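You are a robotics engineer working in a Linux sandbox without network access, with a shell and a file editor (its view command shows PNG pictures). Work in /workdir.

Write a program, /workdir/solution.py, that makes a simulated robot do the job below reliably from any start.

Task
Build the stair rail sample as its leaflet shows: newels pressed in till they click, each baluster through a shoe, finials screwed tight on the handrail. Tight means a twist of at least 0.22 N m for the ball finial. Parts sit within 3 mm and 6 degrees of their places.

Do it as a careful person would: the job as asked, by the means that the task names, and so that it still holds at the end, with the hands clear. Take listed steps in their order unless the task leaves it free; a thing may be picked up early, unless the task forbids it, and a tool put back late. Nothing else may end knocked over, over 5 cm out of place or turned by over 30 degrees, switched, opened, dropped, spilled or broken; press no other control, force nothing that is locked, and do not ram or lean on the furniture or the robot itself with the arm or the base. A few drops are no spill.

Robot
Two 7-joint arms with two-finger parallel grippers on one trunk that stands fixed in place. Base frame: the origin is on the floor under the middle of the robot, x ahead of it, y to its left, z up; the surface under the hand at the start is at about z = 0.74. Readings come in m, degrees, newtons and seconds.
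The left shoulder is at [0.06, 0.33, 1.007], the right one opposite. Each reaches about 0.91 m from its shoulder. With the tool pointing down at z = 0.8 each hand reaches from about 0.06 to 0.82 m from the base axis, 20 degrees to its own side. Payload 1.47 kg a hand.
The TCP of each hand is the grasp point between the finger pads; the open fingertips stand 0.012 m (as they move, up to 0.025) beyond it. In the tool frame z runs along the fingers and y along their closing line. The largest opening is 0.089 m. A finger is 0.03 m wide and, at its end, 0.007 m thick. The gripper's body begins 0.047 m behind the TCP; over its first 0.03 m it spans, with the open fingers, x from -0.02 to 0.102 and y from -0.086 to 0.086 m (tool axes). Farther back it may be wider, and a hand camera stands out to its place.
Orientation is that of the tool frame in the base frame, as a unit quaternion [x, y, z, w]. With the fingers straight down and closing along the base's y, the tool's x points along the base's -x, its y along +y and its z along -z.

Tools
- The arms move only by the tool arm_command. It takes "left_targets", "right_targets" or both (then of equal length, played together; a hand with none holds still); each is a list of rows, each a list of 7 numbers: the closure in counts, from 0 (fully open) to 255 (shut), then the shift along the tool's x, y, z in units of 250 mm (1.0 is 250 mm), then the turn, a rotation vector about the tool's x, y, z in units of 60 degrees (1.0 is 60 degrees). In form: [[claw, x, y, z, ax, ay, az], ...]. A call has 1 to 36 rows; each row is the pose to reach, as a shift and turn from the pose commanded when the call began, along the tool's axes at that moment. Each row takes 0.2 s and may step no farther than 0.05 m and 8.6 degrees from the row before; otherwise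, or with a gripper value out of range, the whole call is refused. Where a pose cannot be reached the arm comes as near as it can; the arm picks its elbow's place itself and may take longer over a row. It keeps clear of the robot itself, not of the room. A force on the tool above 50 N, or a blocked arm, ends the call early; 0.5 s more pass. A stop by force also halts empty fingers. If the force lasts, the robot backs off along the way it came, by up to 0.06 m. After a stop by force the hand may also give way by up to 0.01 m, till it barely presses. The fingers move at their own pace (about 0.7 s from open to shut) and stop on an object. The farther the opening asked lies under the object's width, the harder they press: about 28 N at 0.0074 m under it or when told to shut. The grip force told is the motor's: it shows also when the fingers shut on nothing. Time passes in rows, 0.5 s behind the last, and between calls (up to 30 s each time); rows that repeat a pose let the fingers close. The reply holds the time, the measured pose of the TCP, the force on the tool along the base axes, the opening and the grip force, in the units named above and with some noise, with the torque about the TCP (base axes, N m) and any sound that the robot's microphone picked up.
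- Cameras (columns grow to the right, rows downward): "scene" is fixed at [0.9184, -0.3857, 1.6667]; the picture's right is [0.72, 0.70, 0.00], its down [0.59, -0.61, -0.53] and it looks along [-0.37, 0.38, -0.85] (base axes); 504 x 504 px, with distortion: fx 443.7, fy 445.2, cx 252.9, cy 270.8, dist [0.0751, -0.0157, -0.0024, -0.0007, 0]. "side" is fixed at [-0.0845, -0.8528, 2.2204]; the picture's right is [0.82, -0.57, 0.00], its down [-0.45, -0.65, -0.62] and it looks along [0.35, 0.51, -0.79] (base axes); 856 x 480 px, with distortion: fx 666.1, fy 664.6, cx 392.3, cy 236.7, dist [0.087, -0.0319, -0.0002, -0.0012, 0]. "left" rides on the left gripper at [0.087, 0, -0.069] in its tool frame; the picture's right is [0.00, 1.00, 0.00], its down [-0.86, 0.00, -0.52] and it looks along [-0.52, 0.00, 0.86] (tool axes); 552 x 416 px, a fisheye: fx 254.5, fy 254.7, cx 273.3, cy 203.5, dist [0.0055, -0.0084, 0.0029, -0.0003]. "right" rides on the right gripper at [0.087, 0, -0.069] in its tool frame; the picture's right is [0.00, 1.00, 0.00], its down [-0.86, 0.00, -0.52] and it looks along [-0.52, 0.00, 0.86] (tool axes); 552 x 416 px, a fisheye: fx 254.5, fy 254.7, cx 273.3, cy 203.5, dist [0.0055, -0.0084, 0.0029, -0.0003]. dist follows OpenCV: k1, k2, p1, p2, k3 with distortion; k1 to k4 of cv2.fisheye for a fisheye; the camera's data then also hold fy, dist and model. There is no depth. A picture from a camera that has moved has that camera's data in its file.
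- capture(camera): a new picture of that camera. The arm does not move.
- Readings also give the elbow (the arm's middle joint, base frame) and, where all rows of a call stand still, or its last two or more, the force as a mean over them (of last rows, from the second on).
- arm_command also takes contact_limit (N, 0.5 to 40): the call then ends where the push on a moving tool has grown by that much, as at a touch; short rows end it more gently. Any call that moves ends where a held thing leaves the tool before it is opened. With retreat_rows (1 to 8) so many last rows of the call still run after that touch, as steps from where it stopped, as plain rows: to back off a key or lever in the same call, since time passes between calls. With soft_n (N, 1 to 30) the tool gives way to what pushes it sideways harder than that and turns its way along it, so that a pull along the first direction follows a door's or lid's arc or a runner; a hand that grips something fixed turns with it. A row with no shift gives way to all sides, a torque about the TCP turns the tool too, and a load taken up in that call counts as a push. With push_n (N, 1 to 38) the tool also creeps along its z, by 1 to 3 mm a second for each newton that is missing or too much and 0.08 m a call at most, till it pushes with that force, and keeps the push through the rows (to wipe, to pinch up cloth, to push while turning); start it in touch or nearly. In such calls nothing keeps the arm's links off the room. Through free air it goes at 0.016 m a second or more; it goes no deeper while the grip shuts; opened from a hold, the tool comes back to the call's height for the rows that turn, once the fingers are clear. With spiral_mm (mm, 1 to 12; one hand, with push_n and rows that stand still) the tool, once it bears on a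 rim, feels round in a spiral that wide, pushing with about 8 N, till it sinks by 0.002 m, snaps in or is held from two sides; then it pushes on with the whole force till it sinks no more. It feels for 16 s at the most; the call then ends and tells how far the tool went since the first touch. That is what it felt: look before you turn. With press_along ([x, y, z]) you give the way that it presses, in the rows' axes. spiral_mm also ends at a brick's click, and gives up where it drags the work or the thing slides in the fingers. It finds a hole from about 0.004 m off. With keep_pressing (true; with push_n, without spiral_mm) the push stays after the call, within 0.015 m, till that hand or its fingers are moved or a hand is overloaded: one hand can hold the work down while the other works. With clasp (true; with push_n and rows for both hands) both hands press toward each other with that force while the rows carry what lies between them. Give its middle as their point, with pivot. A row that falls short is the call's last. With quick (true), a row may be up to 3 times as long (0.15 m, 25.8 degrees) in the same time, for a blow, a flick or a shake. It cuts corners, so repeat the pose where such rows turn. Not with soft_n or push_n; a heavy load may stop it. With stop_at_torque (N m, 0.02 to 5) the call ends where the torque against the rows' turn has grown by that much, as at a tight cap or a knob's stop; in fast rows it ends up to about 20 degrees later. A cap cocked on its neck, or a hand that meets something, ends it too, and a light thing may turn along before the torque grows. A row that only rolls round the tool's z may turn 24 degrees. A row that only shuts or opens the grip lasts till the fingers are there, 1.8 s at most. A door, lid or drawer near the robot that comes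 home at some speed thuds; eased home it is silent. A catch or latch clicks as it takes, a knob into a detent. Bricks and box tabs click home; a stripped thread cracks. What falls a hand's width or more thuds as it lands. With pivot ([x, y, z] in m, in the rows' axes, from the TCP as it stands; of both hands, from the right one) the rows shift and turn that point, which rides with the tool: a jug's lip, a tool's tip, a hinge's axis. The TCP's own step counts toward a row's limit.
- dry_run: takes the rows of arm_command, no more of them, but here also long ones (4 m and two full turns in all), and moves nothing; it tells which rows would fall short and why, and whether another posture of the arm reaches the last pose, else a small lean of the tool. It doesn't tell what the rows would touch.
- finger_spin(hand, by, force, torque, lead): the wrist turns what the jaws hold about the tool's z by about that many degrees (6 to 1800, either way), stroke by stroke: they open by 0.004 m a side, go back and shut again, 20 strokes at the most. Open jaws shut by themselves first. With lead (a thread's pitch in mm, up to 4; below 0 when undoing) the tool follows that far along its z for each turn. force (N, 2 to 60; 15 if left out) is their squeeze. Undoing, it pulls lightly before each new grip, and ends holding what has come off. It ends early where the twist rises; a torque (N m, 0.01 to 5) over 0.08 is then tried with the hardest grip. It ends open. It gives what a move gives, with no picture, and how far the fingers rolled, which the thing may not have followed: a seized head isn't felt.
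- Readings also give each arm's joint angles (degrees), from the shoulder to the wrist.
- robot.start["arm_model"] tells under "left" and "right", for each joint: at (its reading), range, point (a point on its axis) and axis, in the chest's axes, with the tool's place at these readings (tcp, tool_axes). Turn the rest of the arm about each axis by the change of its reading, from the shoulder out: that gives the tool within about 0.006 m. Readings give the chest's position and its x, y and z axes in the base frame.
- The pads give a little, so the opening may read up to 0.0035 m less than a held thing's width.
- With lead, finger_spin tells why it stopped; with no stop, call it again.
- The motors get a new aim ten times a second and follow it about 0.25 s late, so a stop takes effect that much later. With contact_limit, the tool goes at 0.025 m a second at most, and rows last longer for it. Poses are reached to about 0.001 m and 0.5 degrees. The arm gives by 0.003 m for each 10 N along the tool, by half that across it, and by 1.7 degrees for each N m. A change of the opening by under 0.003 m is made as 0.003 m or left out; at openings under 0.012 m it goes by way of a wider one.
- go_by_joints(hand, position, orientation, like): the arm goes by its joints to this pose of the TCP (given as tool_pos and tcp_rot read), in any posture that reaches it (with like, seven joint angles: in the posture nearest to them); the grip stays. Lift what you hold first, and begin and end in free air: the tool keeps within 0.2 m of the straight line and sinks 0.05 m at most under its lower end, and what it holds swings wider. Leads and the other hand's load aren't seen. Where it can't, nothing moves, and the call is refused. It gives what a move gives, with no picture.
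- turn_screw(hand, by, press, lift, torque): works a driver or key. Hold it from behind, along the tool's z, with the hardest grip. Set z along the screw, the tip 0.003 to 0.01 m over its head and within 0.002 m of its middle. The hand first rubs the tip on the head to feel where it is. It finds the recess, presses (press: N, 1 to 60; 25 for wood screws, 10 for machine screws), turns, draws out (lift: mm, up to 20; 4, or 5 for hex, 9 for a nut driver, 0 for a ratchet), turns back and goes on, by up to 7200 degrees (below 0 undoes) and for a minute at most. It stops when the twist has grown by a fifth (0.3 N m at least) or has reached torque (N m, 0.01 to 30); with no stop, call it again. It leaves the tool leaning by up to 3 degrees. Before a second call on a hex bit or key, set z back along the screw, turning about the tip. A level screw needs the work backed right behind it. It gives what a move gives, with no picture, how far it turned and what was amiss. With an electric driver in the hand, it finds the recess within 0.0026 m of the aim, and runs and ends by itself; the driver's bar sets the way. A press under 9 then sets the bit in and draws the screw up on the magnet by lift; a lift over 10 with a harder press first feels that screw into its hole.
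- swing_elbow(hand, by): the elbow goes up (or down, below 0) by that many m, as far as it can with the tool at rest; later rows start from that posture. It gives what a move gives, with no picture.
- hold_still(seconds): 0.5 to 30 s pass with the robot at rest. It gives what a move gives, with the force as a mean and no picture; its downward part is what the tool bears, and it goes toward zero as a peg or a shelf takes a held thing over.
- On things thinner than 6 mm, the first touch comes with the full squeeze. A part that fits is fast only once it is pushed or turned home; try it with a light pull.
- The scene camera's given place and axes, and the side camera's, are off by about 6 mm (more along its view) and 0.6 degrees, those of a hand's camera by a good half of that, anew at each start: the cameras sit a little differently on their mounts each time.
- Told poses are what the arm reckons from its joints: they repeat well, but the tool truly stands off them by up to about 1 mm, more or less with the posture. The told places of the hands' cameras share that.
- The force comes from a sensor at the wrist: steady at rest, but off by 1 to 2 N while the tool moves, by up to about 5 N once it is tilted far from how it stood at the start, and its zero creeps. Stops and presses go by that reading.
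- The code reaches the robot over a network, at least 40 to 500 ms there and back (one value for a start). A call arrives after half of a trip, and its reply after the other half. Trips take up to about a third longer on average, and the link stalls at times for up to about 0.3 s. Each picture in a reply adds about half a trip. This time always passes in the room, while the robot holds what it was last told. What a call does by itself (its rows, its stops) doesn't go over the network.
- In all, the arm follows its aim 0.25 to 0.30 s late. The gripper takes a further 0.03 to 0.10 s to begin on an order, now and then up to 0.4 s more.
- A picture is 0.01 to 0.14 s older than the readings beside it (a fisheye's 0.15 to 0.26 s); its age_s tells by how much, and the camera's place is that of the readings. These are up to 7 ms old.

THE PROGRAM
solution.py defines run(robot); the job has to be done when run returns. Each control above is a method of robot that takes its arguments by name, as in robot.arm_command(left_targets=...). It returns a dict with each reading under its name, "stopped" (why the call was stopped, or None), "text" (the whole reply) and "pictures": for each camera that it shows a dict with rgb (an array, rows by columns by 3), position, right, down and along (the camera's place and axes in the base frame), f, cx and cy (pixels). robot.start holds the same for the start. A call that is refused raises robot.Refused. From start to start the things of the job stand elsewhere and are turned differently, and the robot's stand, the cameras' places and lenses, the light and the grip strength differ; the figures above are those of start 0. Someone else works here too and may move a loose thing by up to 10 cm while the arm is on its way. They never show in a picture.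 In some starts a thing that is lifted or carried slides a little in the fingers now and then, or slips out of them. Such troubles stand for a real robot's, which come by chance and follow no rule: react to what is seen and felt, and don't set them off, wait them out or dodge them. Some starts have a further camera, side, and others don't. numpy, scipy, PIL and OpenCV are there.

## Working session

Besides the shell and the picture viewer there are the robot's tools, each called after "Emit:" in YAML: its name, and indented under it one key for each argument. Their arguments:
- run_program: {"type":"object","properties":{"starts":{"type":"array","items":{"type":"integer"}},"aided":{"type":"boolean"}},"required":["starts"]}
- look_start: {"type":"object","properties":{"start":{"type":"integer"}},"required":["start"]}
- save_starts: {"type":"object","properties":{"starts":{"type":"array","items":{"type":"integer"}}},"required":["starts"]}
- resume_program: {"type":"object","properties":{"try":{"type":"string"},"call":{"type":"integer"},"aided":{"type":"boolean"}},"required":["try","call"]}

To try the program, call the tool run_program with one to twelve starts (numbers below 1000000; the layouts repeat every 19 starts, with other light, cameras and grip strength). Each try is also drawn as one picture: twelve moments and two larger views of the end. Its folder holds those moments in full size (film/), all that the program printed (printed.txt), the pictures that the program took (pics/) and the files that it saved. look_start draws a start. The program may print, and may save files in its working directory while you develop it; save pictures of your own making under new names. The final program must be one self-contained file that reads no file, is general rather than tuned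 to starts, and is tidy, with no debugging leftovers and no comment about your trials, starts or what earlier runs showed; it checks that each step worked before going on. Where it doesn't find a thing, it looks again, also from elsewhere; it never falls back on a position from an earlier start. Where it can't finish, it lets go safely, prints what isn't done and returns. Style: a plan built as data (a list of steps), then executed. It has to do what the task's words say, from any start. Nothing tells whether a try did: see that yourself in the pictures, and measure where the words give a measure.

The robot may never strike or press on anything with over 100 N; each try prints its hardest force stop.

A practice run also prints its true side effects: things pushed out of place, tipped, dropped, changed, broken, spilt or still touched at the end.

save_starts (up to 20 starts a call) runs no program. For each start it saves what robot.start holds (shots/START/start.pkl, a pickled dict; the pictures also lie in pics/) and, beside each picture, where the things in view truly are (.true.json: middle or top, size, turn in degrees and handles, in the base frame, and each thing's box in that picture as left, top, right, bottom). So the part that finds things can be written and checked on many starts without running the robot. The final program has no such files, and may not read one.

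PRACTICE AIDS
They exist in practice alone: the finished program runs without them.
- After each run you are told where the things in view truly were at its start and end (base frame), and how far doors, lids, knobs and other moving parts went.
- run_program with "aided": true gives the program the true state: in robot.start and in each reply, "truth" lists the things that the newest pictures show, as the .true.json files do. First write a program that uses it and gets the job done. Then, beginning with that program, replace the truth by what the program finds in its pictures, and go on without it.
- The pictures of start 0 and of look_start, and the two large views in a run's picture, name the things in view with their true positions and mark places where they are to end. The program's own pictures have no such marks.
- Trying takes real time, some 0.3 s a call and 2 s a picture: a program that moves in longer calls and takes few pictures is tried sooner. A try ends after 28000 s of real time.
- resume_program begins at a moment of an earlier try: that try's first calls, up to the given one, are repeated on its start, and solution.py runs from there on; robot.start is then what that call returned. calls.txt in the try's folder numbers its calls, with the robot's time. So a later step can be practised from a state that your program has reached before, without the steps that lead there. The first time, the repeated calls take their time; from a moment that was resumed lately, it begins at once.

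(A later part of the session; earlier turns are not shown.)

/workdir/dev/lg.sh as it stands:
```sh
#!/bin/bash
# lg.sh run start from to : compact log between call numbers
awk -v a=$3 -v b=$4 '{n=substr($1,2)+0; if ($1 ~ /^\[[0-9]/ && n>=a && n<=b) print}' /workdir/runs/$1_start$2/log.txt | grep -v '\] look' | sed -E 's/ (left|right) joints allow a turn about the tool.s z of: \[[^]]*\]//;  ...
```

```bash
cd /workdir; grep -n "out of reach" runs/016_start52/log.txt | head -3 | cut -c150-600; bash dev/lg.sh 016 52 384 397 200 | grep -v "fit\|REFUSED"; echo; bash dev/lg.sh 016 54 628 700 200 | head -120
```

```text
ach, approached as far as the arm can: row 1 (row 1: the arm would meet the other arm; short by 0.005 m and 0.0 degrees) left joints allow a turn about the tool's z of: [0.0, -90.0]
each, approached as far as the arm can: row 1 (row 1: the arm would meet the other arm; short by 0.01 m and 0.0 degrees) left joints allow a turn about the tool's z of: [0.0, -70.0]
, approached as far as the arm can: row 1 (row 1: the arm would meet the other arm; short by 0.006 m and 2.0 degrees) left joints allow a turn about the tool's z of: [0.0, -70.0]
[385 683s] arm l 1r c106 d[-0.11 0.21 -0.53] a0.1 p [670.5 296.5 840.1] F [0.6, -0.6, -0.6] M [0.09, 0.09, -0.01] w 0.0521 
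[386 688s] arm l 18r c106 d[-0. 0. 70.] a0.0 {'contact_limit': 8} p [670.3 297. 770.5] F [1.0, -0.9, -0.9] M [0.14, 0.14, 0.0] w 0.0521 
[387 689s] arm l 1r c255 d[0. 0. 0.] a0.0 p [670.4 296.8 770.7] F [0.4, -0.8, -0.1] M [0.04, 0.2, -0.02] w 0.042 
[390 692s] arm l 3r c255 d[0.71 0.1 -25.1 ] a0.0 p [670.5 297. 795.8] F [-0.1, -1.2, -2.3] M [0.06, -0.01, -0.02] w 0.042 
[391 695s] go_ l dJ0 J[4 35 -1 90 1 55 81] p [670.9 298.2 834.9] F [0.8, -0.8, -2.3] M [0.0, 0.13, -0.02] w 0.042 
[392 696s] go_ l dJ0 J[27 29 3 83 -19 80 56] p [590.6 116.8 940.4] F [0.4, -0.8, -3.1] M [0.12, 0.19, 0.01] w 0.042 
[393 700s] go_ l dJ1 J[63 30 0 94 -82 76 -33] p [536.4 -113. 1012.7] F [0.3, -1.4, -1.9] M [0.11, 0.02, 0.21] w 0.042 
[394 701s] go_ l dJ3 J[72 25 1 106 -103 76 -48] p [445. -195.4 1033.4] F [0.5, -2.3, -1.2] M [0.0, 0.13, 0.31] w 0.042 
[395 702s] go_ l dJ1 J[74 35 -1 105 -104 78 -38] p [445.9 -195.6 944.8] F [-0.2, -1.6, -1.3] M [0.0, 0.1, 0.24] w 0.042 
[397 703s] == lower left

[628 1214s] go_ r dJ2 J[4 24 -2 73 1 83 97] p [651.8 -305.8 1040.2] F [-1.4, 0.5, 0.5] M [-0.08, -0.21, 0.0] w 0.0888 
[631 1216s] go_ r dJ1 J[4 25 -2 65 1 90 97] p [650.4 -305.1 1080.6] F [-1.1, 0.3, 0.8] M [-0.06, -0.15, -0.01] w 0.0888 
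[632 1218s] go_ r dJ2 J[17 7 2 88 0 84 126] p [545.2 -163. 1090.5] F [-1.1, 0.8, 0.4] M [-0.13, -0.18, 0.0] w 0.0888 
[635 1222s] go_ r dJ0 J[-7 -16 0 115 0 81 69] p [453.3 -374.5 1080.4] F [-1.3, 0.5, 0.5] M [-0.09, -0.2, -0.01] w 0.0888 
[636 1223s] go_ r dJ0 J[-7 -16 0 122 0 75 69] p [453.3 -374.6 1040.1] F [-1.0, 0.5, 0.8] M [-0.09, -0.15, 0.0] w 0.0888 
[638 1224s] fit leaflet moved [0.27 1.13 0. ] 0.4deg share 0.59/1215 
[638 1224s] fit handrail moved [0.05 -0.25 0. ] 0.7deg share 0.01/630 vs truth [103.19 5.91 270.97] yaw -2.4 tilt 0.3/180
[638 1224s] fit newel stand moved [-0.12 -0.16 0. ] 0.0deg share 0.78/1041 
[638 1224s] fit rack moved [-0.16 0.04 0. ] 0.0deg share 0.72/1048 
[638 1224s] fit finial moved [-0.34 -0.1 0. ] 0.1deg share 0.65/254 vs truth [87.82 138.07 -0.09] yaw -42.6 tilt 0.0/0
[638 1224s] fit finial moved [-0.38 -0.12 0. ] 0.0deg share 0.63/233 vs truth [-0.66 -0.13 -0.09] yaw -2.4 tilt 0.0/0
[638 1224s] == build_in handrail
[638 1224s] #### direct_move handrail 0 handrail left lean 0 0 askew 0 w 52/62 cost 1.2 from [384.51 -46.19 740. ] to [536.25 -31.99 930. ] 0s
[639 1238s] go_ r dJ1 J[-34 -36 -1 127 -1 89 -34] p [298.5 -499.9 1100.1] F [-1.2, 0.8, 0.6] M [-0.12, -0.18, 0.01] w 0.0888 
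[640 1241s] go_ l dJ8 J[14 6 8 102 -1 71 -65] p [532.3 138.5 1010.3] F [-0.5, -0.3, 0.3] M [0.06, -0.06, -0.02] w 0.0888 
[643 1244s] go_ l dJ2 J[39 32 3 74 20 58 -55] p [540.1 -172.6 1002.5] F [-0.6, -0.3, 0.2] M [0.04, -0.06, 0.01] w 0.0888 
[645 1246s] fit base moved [-0.03 -0.46 0. ] 0.1deg share 0.67/518 vs truth [-1.78 0.28 0.5 ] yaw -0.2 tilt 0.0/0
[645 1246s] fit white newel moved [0.03 0.06 0. ] 0.2deg share 0.55/265 vs truth [-0.89 0.86 -0.5 ] yaw 0.2 tilt 0.0/0
[645 1246s] fit oak newel moved [-0.1 0.38 0. ] 0.1deg share 0.45/146 vs truth [-1.43 0.15 -0.5 ] yaw -0.4 tilt 0.0/0
[645 1246s] == take left handrail
[646 1248s] arm l 1r c77 d[0. 0. 0.] a0.0 p [541.7 -172.5 1003.6] F [-0.5, -0.4, 0.3] M [0.08, -0.07, 0.02] w 0.062 
[647 1250s] go_ l dJ0 J[38 18 3 88 21 58 -56] p [501.3 -129.4 1043.7] F [-0.5, -0.2, 0.4] M [0.06, -0.05, 0.02] w 0.062 
[648 1252s] go_ l dJ1 J[60 37 -2 73 1 70 -29] p [394.8 -216.1 920. ] F [-0.3, -0.4, 0.6] M [0.08, -0.04, 0.0] w 0.062 
[649 1253s] go_ l dJ1 J[59 42 -1 80 0 58 -29] p [394.5 -215.4 828.9] F [-0.1, -0.3, 0.1] M [0.05, -0.01, -0.02] w 0.062 
[652 1256s] go_ l dJ0 J[59 27 0 97 0 56 -28] p [364.5 -165.5 870. ] F [-0.5, -0.3, 0.5] M [0.06, -0.07, -0.02] w 0.062 
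[653 1258s] go_ l dJ7 J[40 -4 -7 147 -1 37 -53] p [375.8 123.7 829.7] F [-0.5, -0.7, 0.4] M [0.11, -0.09, -0.01] w 0.062 
[656 1262s] go_ l dJ1 J[48 15 1 121 0 45 -38] p [385.7 -45.2 838.9] F [-0.4, -0.2, 0.1] M [0.04, -0.05, -0.02] w 0.062 
[658 1264s] fit handrail moved [-1.02 2.34 -3.78] 0.4deg share 0.61/461 vs truth [-1.5 2.15 -3.78] yaw -0.3 tilt 0.0/180
[659 1266s] arm l 1r c77 d[-2.36 0.93 4.02] a0.4 p [384.8 -43.9 835.3] F [-0.2, -0.3, 0.2] M [0.06, -0.03, -0.01] w 0.062 
[660 1271s] arm l 18r c77 d[0. 0. 70.] a0.0 {'contact_limit': 8} p [384.7 -44.4 765.1] F [-0.5, -0.2, 0.8] M [0.03, -0.06, -0.01] w 0.062 
[661 1272s] arm l 1r c255 d[0. 0. 0.] a0.0 p [384.7 -44.3 765.4] F [-0.1, -0.4, 0.6] M [-0.13, -0.07, -0.03] w 0.052 
[663 1274s] fit handrail moved [0.4 0.02 2.65] 0.0deg share 0.57/94 vs truth [-1.1 2.17 -1.13] yaw -0.3 tilt 0.0/180
[664 1276s] arm l 3r c255 d[-0.08 -0.02 -24.82] a0.0 p [384. -43.6 790.1] F [-0.4, -0.4, -5.1] M [0.08, -0.06, -0.02] w 0.052 
[665 1278s] go_ l dJ1 J[46 6 4 97 0 76 -38] p [393. -57.7 1038.4] F [-0.3, -0.3, -5.2] M [0.09, -0.04, -0.01] w 0.052 
[666 1280s] go_ l dJ1 J[37 25 0 73 0 81 -51] p [536.8 -32.7 1027.4] F [-0.2, -0.2, -5.3] M [0.05, -0.04, -0.02] w 0.052 
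[668 1281s] fit handrail moved [-0.13 -0.03 0.84] 0.4deg share 0.54/91 vs truth [-0.52 2.35 -0.58] yaw -0.3 tilt 0.1/180
[668 1281s] fit handrail moved [-0.73 -0.06 1.98] 0.0deg share 0.83/90 vs truth [-1.12 2.32 0.56] yaw -0.3 tilt 0.2/180
[668 1281s] fit handrail moved [-0.73 0.04 1.96] 0.1deg share 0.83/89 vs truth [-1.12 2.42 0.53] yaw -0.3 tilt 0.2/180
[668 1281s] == lower left
[669 1283s] arm l 1r c255 d[0.04 -0.66 0. ] a0.1 p [537.3 -32.7 1026.9] F [-0.3, -0.4, -5.0] M [0.07, -0.04, -0.02] w 0.052 
[670 1286s] arm l 36r c255 d[0.12 -0.03 71.86] a0.0 {'contact_limit': 3} p [537.8 -31.9 1006.9] F [-0.2, -0.2, -5.0] M [0.1, -0.02, -0.01] w 0.052 STOP touch@12
[671 1288s] arm l 2r c255 d[1. 0. -2.47] a0.0 p [537.7 -33.7 1009.6] F [-0.2, -0.2, -5.0] M [0.04, -0.02, -0.01] w 0.052 
[672 1289s] arm l 30r c255 d[0.1 -0.02 58.56] a0.0 {'contact_limit': 3} p [537.8 -33.5 1008.3] F [-0.7, 0.1, -4.4] M [0.03, -0.07, -0.01] w 0.052 STOP touch@4
[673 1290s] arm l 2r c255 d[-2. 0. -2.6] a0.0 p [537.9 -30.7 1011. ] F [-0.4, -0.6, -5.0] M [0.11, -0.05, -0.03] w 0.052 
[674 1296s] arm l 30r c255 d[0.1 -0.02 59.96] a0.0 {'contact_limit': 3} p [538.3 -31.4 966.6] F [0.1, -0.2, -5.1] M [0.05, 0.02, -0.04] w 0.052 STOP touch@25
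[675 1298s] arm l 2r c255 d[1. 0. -2.47] a0.0 p [537.5 -31.8 969.3] F [-0.2, 0.2, -4.8] M [0.09, -0.06, -0.03] w 0.052 
[676 1299s] arm l 10r c255 d[0.03 -0.01 18.26] a0.0 {'contact_limit': 3} p [537.6 -31.5 966.7] F [-0.6, 0.1, -4.7] M [0.07, -0.06, -0.01] w 0.052 STOP touch@4
[677 1300s] arm l 2r c255 d[-0. 0. -2.48] a0.0 p [537.9 -31.9 969.1] F [-1.3, 1.9, -5.1] M [0.06, -0.05, -0.03] w 0.052 
[678 1302s] arm l 10r c255 d[0.03 -0.01 18.36] a0.0 {'contact_limit': 3} p [537.5 -31.8 966.3] F [-0.4, 0.4, -4.1] M [0.05, -0.02, -0.01] w 0.052 STOP touch@4
[679 1303s] arm l 2r c255 d[-2. 0. -2.59] a0.0 p [537.2 -30.5 969.3] F [-0.3, -0.5, -4.9] M [0.09, -0.04, -0.03] w 0.052 
[680 1305s] arm l 9r c255 d[0.03 -0.01 17.96] a0.0 {'contact_limit': 3} p [537.6 -30.7 966.7] F [-0.2, -0.6, -4.7] M [0.09, -0.03, -0.01] w 0.052 STOP touch@4
[681 1306s] arm l 2r c255 d[1. -1. -2.6] a0.0 p [538.4 -31.2 968.7] F [-0.6, -0.3, -5.3] M [0.08, -0.05, -0.07] w 0.052 
[682 1308s] arm l 10r c255 d[0.03 -0.01 18.36] a0.0 {'contact_limit': 3} p [538.5 -31.5 966.6] F [-0.3, -0.2, -4.7] M [0.01, -0.02, -0.04] w 0.052 STOP touch@4
[683 1309s] arm l 2r c255 d[-0. 2. -2.49] a0.0 p [536.9 -31.2 969. ] F [-0.3, -0.2, -5.2] M [0.08, -0.05, -0.05] w 0.052 
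[684 1310s] arm l 10r c255 d[0.03 -0.01 18.26] a0.0 {'contact_limit': 3} p [536.9 -31.6 966.5] F [-0.4, -0.2, -4.2] M [-0.03, -0.06, -0.01] w 0.052 STOP touch@4
[685 1312s] arm l 2r c255 d[1. -2. -2.48] a0.0 p [538.5 -31.8 969. ] F [-1.5, 0.9, -4.8] M [0.08, -0.05, 0.0] w 0.052 
[686 1313s] arm l 10r c255 d[0.03 -0.01 18.16] a0.0 {'contact_limit': 3} p [538.5 -31.8 969. ] F [-0.9, 0.6, -4.9] M [0.03, -0.04, -0.05] w 0.052 STOP touch@2
[687 1314s] arm l 2r c255 d[-0. 2. -2.7] a0.0 p [537.1 -31.7 971.8] F [0.3, 2.1, -5.0] M [-0.01, -0.06, -0.03] w 0.052 
[688 1316s] arm l 11r c255 d[0.03 -0.01 20.66] a0.0 {'contact_limit': 3} p [537. -31.6 968. ] F [-0.8, 1.0, -5.6] M [0.04, -0.07, -0.02] w 0.052 STOP touch@4
[689 1317s] arm l 2r c255 d[-2. -2. -2.57] a0.0 p [538.4 -30.3 970.2] F [-1.1, -0.4, -5.2] M [0.07, -0.08, -0.07] w 0.052 
[690 1319s] arm l 10r c255 d[0.03 -0.01 19.66] a0.0 {'contact_limit': 3} p [538.3 -30. 966.6] F [-0.3, -0.3, -4.6] M [0.02, -0.02, -0.04] w 0.052 STOP touch@5
[691 1320s] arm l 2r c255 d[-0. 2. -2.57] a0.0 p [536.3 -29.8 969.4] F [0.8, -0.5, -5.4] M [0.12, -0.03, 0.0] w 0.052 
[692 1322s] arm l 10r c255 d[0.03 -0.01 18.26] a0.0 {'contact_limit': 3} p [536.7 -30.2 966.6] F [-0.2, -0.4, -3.8] M [0.11, -0.04, -0.01] w 0.052 STOP touch@4
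[693 1323s] arm l 2r c255 d[3. -1. -2.59] a0.0 p [538.2 -31.7 969.1] F [-0.4, 2.3, -4.1] M [0.08, -0.04, -0.03] w 0.052 
[694 1325s] arm l 10r c255 d[0.03 -0.01 18.26] a0.0 {'contact_limit': 3} p [538.4 -31.6 966.5] F [-0.3, 2.8, -4.8] M [0.0, -0.04, -0.05] w 0.052 STOP touch@4
[695 1326s] arm l 2r c255 d[-4. 0. -2.47] a0.0 p [537.8 -29.7 968.8] F [-0.2, -0.9, -5.1] M [0.1, -0.03, -0.01] w 0.052 
[696 1328s] arm l 10r c255 d[0.03 -0.01 18.16] a0.0 {'contact_limit': 3} p [537.7 -29.8 966.6] F [-0.5, -1.0, -4.2] M [0.03, -0.01, -0.02] w 0.052 STOP touch@4
[697 1329s] arm l 2r c255 d[4. -1. -2.5] a0.0 p [538.6 -31.7 968.7] F [-3.7, 2.9, -4.1] M [0.08, -0.08, -0.03] w 0.052 
[698 1330s] arm l 10r c255 d[0.03 -0.01 18.26] a0.0 {'contact_limit': 3} p [538.6 -31.6 966.5] F [-2.1, 2.1, -4.1] M [0.07, -0.03, -0.03] w 0.052 STOP touch@4
[699 1332s] arm l 2r c255 d[-0. 2. -2.48] a0.0 p [538.2 -31.6 968. ] F [0.3, 2.8, -5.7] M [0.03, -0.06, -0.05] w 0.052 
[700 1333s] arm l 10r c255 d[0.03 -0.01 18.16] a0.0 {'contact_limit': 3} p [537.7 -31.6 967.5] F [0.4, 1.3, -4.9] M [0.09, -0.06, -0.02] w 0.052 STOP touch@3
```

View /workdir/runs/016_start54/film.png

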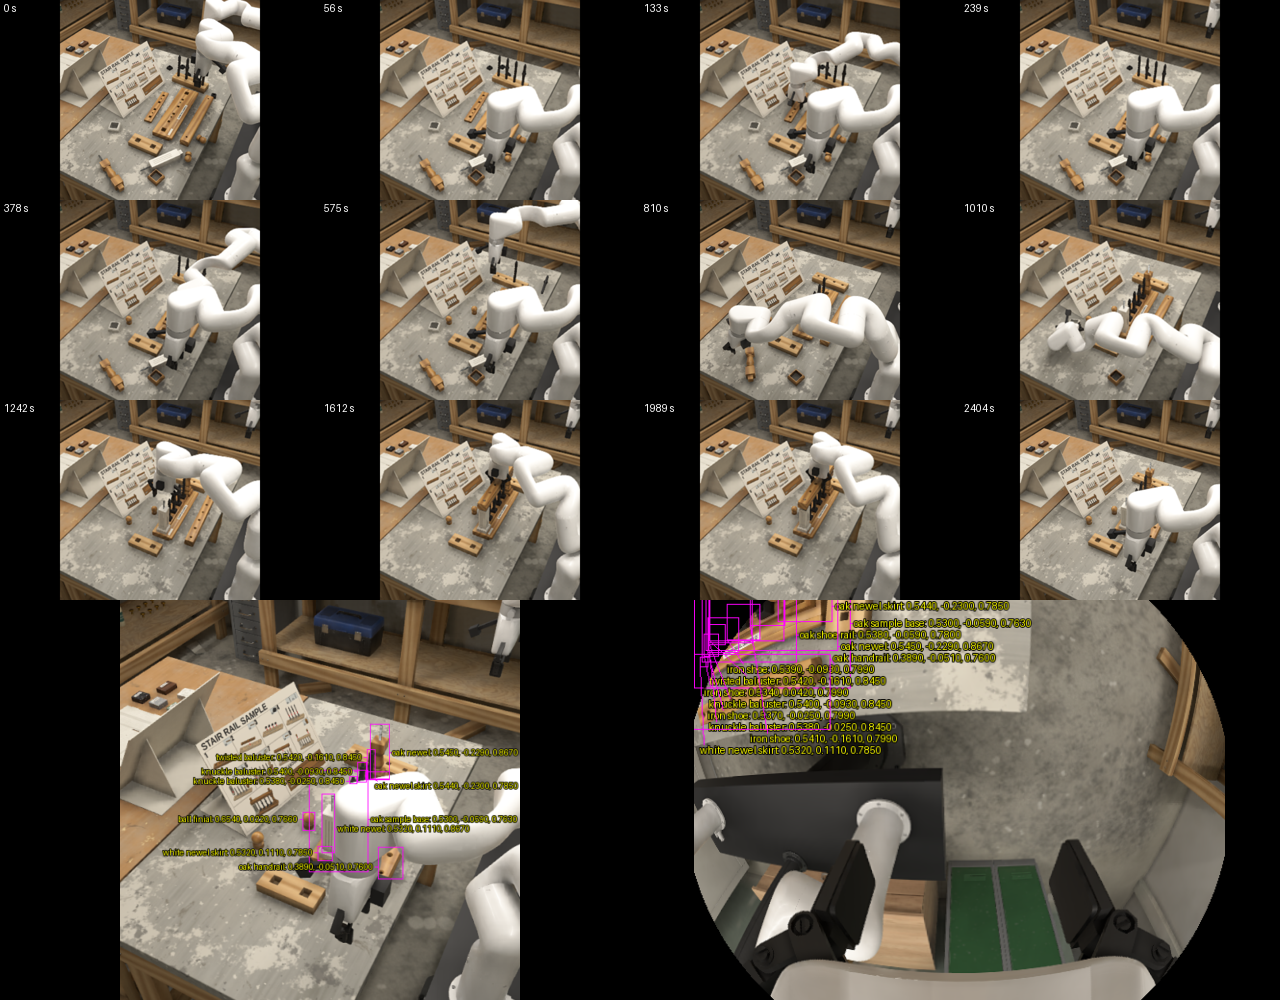

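```bash
cd /workdir; cat src/35_find.py; cat dev/rv.py; python3 dev/rv.py 1 - 0 016:54:651 016:54:655 016:54:658 016:54:663
```

```text
# ---------------------------------------------------------------- finding things

class Rest:
    """One way in which a thing may lie on the table, and the heights (mm) at which it is told best.

    Only in a steady way is a thing ever put down. Without heights, it falls upright from there when it is let go.
    """

    def __init__(self, shape, heights, tipped=0.0, steady=True, about="y"):
        pose = turn(about, tipped) @ shift(*-shape.middle)
        self.pose = shift(z=TABLE - carry(pose, shape.corners)[:, 2].min()) @ pose
        self.shape, self.heights, self.steady = shape, heights, steady
        self.turns = shape.turns if tipped % 180 == 0 else 1
        self.reach = np.linalg.norm(carry(self.pose, shape.corners)[:, :2], axis=1).max()

    def at(self, x, y, yaw):
        return shift(x, y) @ turn("z", yaw) @ self.pose

    def stencil(self, height, step):
        """A picture of its section, above 0 within and below 0 in a band around it."""
        half = int(self.reach / step) + 6
        spots = table_grid(step / 3, TABLE + (height - 1) * MM, np.array([[-half - 1 / 3, half + 0.5]] * 2) * step)
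        section = self.shape.contains(carry(inverse(self.pose), spots.reshape(-1, 3))).reshape(spots.shape[:2])
        section = section.astype(np.uint8)
        for label in self.shape.labels:
            corners = (carry(self.pose, label) - spots[0, 0])[:, 1::-1] * 3 / step
            cv2.fillConvexPoly(section, corners.round().astype(np.int32), 0)
        band = cv2.dilate(section, cv2.getStructuringElement(cv2.MORPH_ELLIPSE, (19, 19))) - section
        both = section / max(section.sum(), 1) - band / max(band.sum(), 1)
        return 9 * cv2.resize(both.astype(np.float32), (2 * half + 1,) * 2, interpolation=cv2.INTER_AREA)


# For each shape: the ways in which it is laid out, then the ways in which it may come down after a fall.
RESTS = {
    BASE: ([Rest(BASE, [32])], []),
    HANDRAIL: ([Rest(HANDRAIL, [32])], [Rest(HANDRAIL, [44], 90, steady=False, about="x")]),
    SHOE_RAIL: ([Rest(SHOE_RAIL, [16])], [Rest(SHOE_RAIL, [44], 90, steady=False, about="x")]),
    STAND: ([Rest(STAND, [26])], []),
    RACK: ([Rest(RACK, [32])], []),
    LEAFLET: ([Rest(LEAFLET_PICTURE, [42])], []),
    SHOE: ([Rest(SHOE, [8, 16])], [Rest(SHOE, [16], 180), Rest(SHOE, [16], 90, steady=False),
                                   Rest(SHOE, [16], 114), Rest(SHOE, [], 40)]),
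    FINIAL: ([Rest(FINIAL, [16], 88)], [Rest(FINIAL, [8, 32])]),
    WHITE_NEWEL: ([Rest(WHITE_NEWEL, [42], 90), Rest(WHITE_NEWEL, [180], steady=False)], []),
    OAK_NEWEL: ([Rest(OAK_NEWEL, [26], 90), Rest(OAK_NEWEL, [42, 100, 180], steady=False)], []),
    TWISTED: ([], [Rest(TWISTED, [8], 89.5), Rest(TWISTED, [62, 116, 170], steady=False)]),
    KNUCKLE: ([], [Rest(KNUCKLE, [8], 86.5), Rest(KNUCKLE, [62, 116, 170], steady=False)]),
    **{skirt: ([Rest(skirt, [26])], [Rest(skirt, [26], 180), Rest(skirt, [32], 100)])
       for skirt in (WHITE_SKIRT, OAK_SKIRT)},
}


def righted(shape, pose):
    """The pose into which a thing falls if it is let go while it leans on the edge of its foot."""
    if not 0.7 < pose[2, 2] < 0.99:
        return pose
    corners, swing = carry(pose, shape.corners), unit(np.cross(pose[:3, 2], UP)) * np.arccos(pose[2, 2])
    return nudged(pose, np.r_[0, 0, 0, swing], corners[corners[:, 2].argmin()])


def clearest(views, point, count):
    """The views that show a point best."""
    def merit(view):
        shown = view.shows(view.project(point)[None, None])[0, 0]
        return (0.2 + shown) * (unit(point - view.eye) @ view.pose[:3, 2]) / np.linalg.norm(point - view.eye)
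    return sorted(views, key=merit, reverse=True)[:count]


class Search:
    """Looks for things in a set of views: stencils on level slices of the room suggest, edges decide."""
    STEP = 0.002
    SLOPES = np.array(list(itertools.product(np.linspace(-0.6, 0.6, 61), repeat=2)))

    def __init__(self, views, area=AREA):
        self.views, self.area, self.slices = views, area, {}

    def slice(self, height):
        if height not in self.slices:
            grid = table_grid(self.STEP, TABLE + height * MM, self.area)
            total, weights = 0, 0.02
            for view in self.views:
                pixels = view.project(grid)
                weight = np.clip(-unit(grid - view.eye)[..., 2:] - 0.4, 0, 1) ** 2
                weight *= view.shows(pixels)[..., None]
                total, weights = total + stuff_of(view.read(view.tones, pixels)) * weight, weights + weight
            self.slices[height] = (total / weights).astype(np.float32)
        return self.slices[height]

    def suggestions(self, rest, count, known, lift):
        """Poses on the table at which the thing's sections, lifted by so many millimetres, match the slices best.

        They keep away from the known things; with a lift, only from those of the same stuff.
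        """
        coarse = 2 if rest.reach > 0.13 else 1
        step = self.STEP * coarse
        maps = [cv2.blur(self.slice(height + lift)[..., rest.shape.material], (2 * coarse - 1,) * 2)[::coarse, ::coarse]
                for height in rest.heights]
        stencils = [rest.stencil(height, step) for height in rest.heights]
        period, size = 360 / rest.turns, stencils[0].shape
        yaws = np.linspace(0, period, int(np.ceil(period / min(15, np.degrees(2 * step / rest.reach)))), False)
        best, best_yaw = np.full(maps[0].shape, -1.0), np.zeros(maps[0].shape)
        for yaw in yaws:
            spin = cv2.getRotationMatrix2D((size[0] // 2, size[0] // 2), yaw, 1)
            score = sum(cv2.filter2D(image, -1, cv2.warpAffine(stencil, spin, size), borderType=cv2.BORDER_REPLICATE)
                        for image, stencil in zip(maps, stencils)) / len(maps)
            best_yaw[score > best], best = yaw, np.maximum(best, score)
        heart = (np.argwhere(stencils[0] > 0).mean(0) - size[0] // 2) * step
        reversed_ = shift(*2 * heart) @ turn("z", 180)
        best[best < cv2.dilate(best, np.ones((7, 7)))] = -1
        for other in (other for other in known if not lift or other.shape.material == rest.shape.material):
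            corners = (carry(other.pose, other.shape.corners)[:, :2] - self.area[:, 0]) / step
            cv2.fillConvexPoly(best, cv2.convexHull(corners[:, ::-1].round().astype(np.int32)), -1.0)
        for _ in range(count):
            u, v = np.unravel_index(best.argmax(), best.shape)
            if best[u, v] < 0.08:
                return
            x, y = self.area[:, 0] + np.array([u, v]) * step
            yield rest.at(x, y, best_yaw[u, v])
            if rest.turns == 1:
                yield shift(x, y) @ turn("z", best_yaw[u, v]) @ reversed_ @ rest.pose
            cv2.circle(best, (int(v), int(u)), int(max(0.02, rest.reach / 3) / step), -1.0, -1)

    def bedded(self, shape, pose, known):
        """The pose in which a thing comes to rest, tilting as it must, when it is lowered onto the known things."""
        points, middle = carry(pose, shape.points[::len(shape.points) // 400 + 1]), carry(pose, shape.middle)
        room = joined(placed(part.pose, part.shape.boxes) for part in known)
        tops = room[0][:, 2, 3] + np.sum(np.abs(room[0][:, 2, :3]) * room[1], 1)
        under = np.any([point_gaps(points * (1, 1, 0) + (0, 0, TABLE + z), room) == 0 for z in (0.008, 0.024, 0.04)], 0)
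        ground = np.where(under & (tops < TABLE + 0.075), tops, TABLE).max(1)
        lifts = (ground - points[:, 2] - self.SLOPES @ (points - middle)[:, :2].T).max(1)
        best = np.argmin(lifts + 0.006 * np.linalg.norm(self.SLOPES, axis=1))
        return nudged(pose, np.r_[0, 0, lifts[best], np.arctan(self.SLOPES[best, ::-1]) * (1, -1), 0], middle)

    def guesses(self, rest, count, known, fallen):
        """Rough poses of a thing at rest, and whether it leans: on the table and, if fallen, on other things."""
        for lift in () if not rest.heights else (0, 18, 36) if fallen else (0,):
            poses = self.suggestions(rest, 5 * count, known, lift)
            beds = ((pose, self.bedded(rest.shape, pose, known) if lift else pose) for pose in poses)
            free = ((bed, angle_between(pose, bed) > 1) for pose, bed in beds
                    if (distance(pose, bed) > 0.003 or not lift) and not overlaps(rest.shape, bed, known))
            yield from itertools.islice(free, count * (2 if rest.turns == 1 else 1))

    def in_rack(self, name, shape, known, fallen):
        """(support, part) of a baluster standing, or else leaning, in each hole of the rack that is not taken."""
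        holes = [part.pose @ shift(x * MM, 0, 6 * MM) for part in known if part.shape is RACK for x in (-90, -30, 30, 90)]
        for hole, leaning in itertools.product(holes, {False, fallen}):
            if all(distance(hole, part.pose) > 0.01 for part in known):
                views = clearest(self.views, carry(hole, shape.middle), 8)
                free = freedom((1.5, 1.5, 0), (2.5 * leaning, 2.5 * leaning, 0.5))
                pose = fit(shape, hole, views, free, known, hole[:3, 3])
                yield support(shape, pose, views, known)[0] * (1.1 if leaning else 1.25), Part(name, shape, pose, leaning)

    def candidates(self, name, shape, known, fallen=False, count=6):
        """(support, part) for places where the thing may be, clear of the known things, the best first."""
        found = list(self.in_rack(name, shape, known, fallen)) if shape in (TWISTED, KNUCKLE) else []
        for rest in RESTS[shape][0] + (RESTS[shape][1] if fallen else []):
            for pose, leaning in self.guesses(rest, count, known, fallen and shape in HANDLING):
                views = clearest(self.views, carry(pose, shape.middle), 6)
                doubt = 8 if shape is LEAFLET else 5
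                pose = fit(shape, pose, views, on_table(doubt, np.degrees(doubt * MM / rest.reach), 0, leaning), known)
                if shape is FINIAL and rest.turns == 1:
                    pose = fit(shape, swung_round(pose, views, known), views, on_table(2, 10), known)
                share, edges = support(shape, pose, views, known)
                likely = (1 if rest in RESTS[shape][0] else 0.9) * (0.9 if leaning else 1)
                if not overlaps(shape, pose, known):
                    found.append((share * min(1, edges / 40) * likely, Part(name, shape, pose, leaning)))
        return sorted(found, key=lambda item: -item[0])


def swung_round(pose, views, known):
    """A lying finial turned about its ball to where the views show its collar."""
    ball = carry(pose, BALL)
    return max((nudged(pose, np.radians([0, 0, 0, 0, 0, yaw]), ball) for yaw in range(0, 360, 20)),
               key=lambda tried: support(FINIAL, tried, views, known)[0])


# What lies on the table, the most telling first: (name, shape, how many).
KIT = [("base", BASE, 1), ("leaflet", LEAFLET, 1), ("handrail", HANDRAIL, 1), ("shoe rail", SHOE_RAIL, 1),
       ("newel stand", STAND, 1), ("oak newel", OAK_NEWEL, 1), ("rack", RACK, 1),
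       ("white newel", WHITE_NEWEL, 1), ("oak skirt", OAK_SKIRT, 1), ("white skirt", WHITE_SKIRT, 1),
       ("finial", FINIAL, 2), ("shoe", SHOE, 4), ("twisted baluster", TWISTED, 2), ("knuckle baluster", KNUCKLE, 2)]
KIT_SIZE = sum(count for _, _, count in KIT)
CONVINCING = 0.38


def find_kit(views, known, fallen=False, doubtful=()):
    """Adds to the known things whatever the views show of the rest.

    Look-alikes compete for the same spots, and new finds with the doubtful old ones, given as (support, part).
    """
    search = Search(views)
    for _, alike in itertools.groupby(KIT, key=lambda entry: entry[0].split()[-1]):
        missing, options, found = {}, [], []
        for name, shape, count in alike:
            missing[shape] = count - sum(part.shape is shape for part in known)
            options += [option for option in doubtful if option[1].shape is shape]
            options += search.candidates(name, shape, known, fallen, missing[shape] + 6) if missing[shape] else []
        for share, part in sorted(options, key=lambda option: -option[0]):
            if missing[part.shape] and share > CONVINCING and not overlaps(part.shape, part.pose, found):
                found.append(part)
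                missing[part.shape] -= 1
        known += found


def overlaps(shape, pose, others, depth=0.01):
    if not others:
        return False
    return gaps(*placed(pose, shape.boxes), joined(placed(o.pose, o.shape.boxes) for o in others)).min() < -depth

# views saved by log_hook
import sys;sys.path.insert(0,'/workdir/dev')
from dr import *
SH={n:x for n,x,_ in KIT}
def rv(run,s,n):
    d=pickle.load(open(f'/workdir/runs/{run:03d}_start{s}/v{n:04d}.pkl','rb'));pic=dict(d['pic']);pic['rgb']=cv2.imdecode(pic['rgb'],1)
    v=View(pic,d['tool'],d['opening'],d['mount'],d['colour']);v.d=d;v.parts=[];v.held=None
    for name,pose,seat,held in d['parts']:
        p=Part(name,SH[name],pose);p.seat=seat;v.parts.append(p)
        if held: v.held=p
    return v
def nums(run,s): return sorted(int(f[-8:-4]) for f in glob.glob(f'/workdir/runs/{run:03d}_start{s}/v0*.pkl')+glob.glob(f'/workdir/runs/{run:03d}_start{s}/v1*.pkl'))
def over(v,parts=None,scale=2,box=None,gam=0.6,dots=True):
    im=cv2.resize((255*(np.clip(v.rgb[...,::-1],0,255)/255)**gam).astype(np.uint8),None,fx=scale,fy=scale,interpolation=cv2.INTER_CUBIC)
    for p in (v.parts if parts is None else parts) if dots else []:
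        o=Outline(p.shape,p.pose,v,[q for q in v.parts if q is not p],3)
        for q,k in zip(o.pixels,o.kind if o.count else []): cv2.circle(im,tuple(np.round(((q+.5)*scale-.5)*4).astype(int)),4,COL[k],-1,cv2.LINE_AA,2)
    if box: x0,y0,x1,y1=[int(k*scale) for k in box];im=im[y0:y1,x0:x1]
    return im
if __name__=='__main__':
    # rv.py scale box|- dots run:start:n ...
    sc=float(sys.argv[1]);box=None if sys.argv[2]=='-' else tuple(map(int,sys.argv[2].split(',')));ims=[]
    for a in sys.argv[4:]:
        v=rv(*map(int,a.split(':')))
        for dots in {'0':[False],'1':[True],'2':[False,True]}[sys.argv[3]]:
            im=np.ascontiguousarray(over(v,None,sc,box,dots=dots));cv2.putText(im,a,(3,14),0,0.5,(0,0,255),1);ims.append(im)
    sheet(ims,max(1,min(len(ims),1900//ims[0].shape[1])))
```

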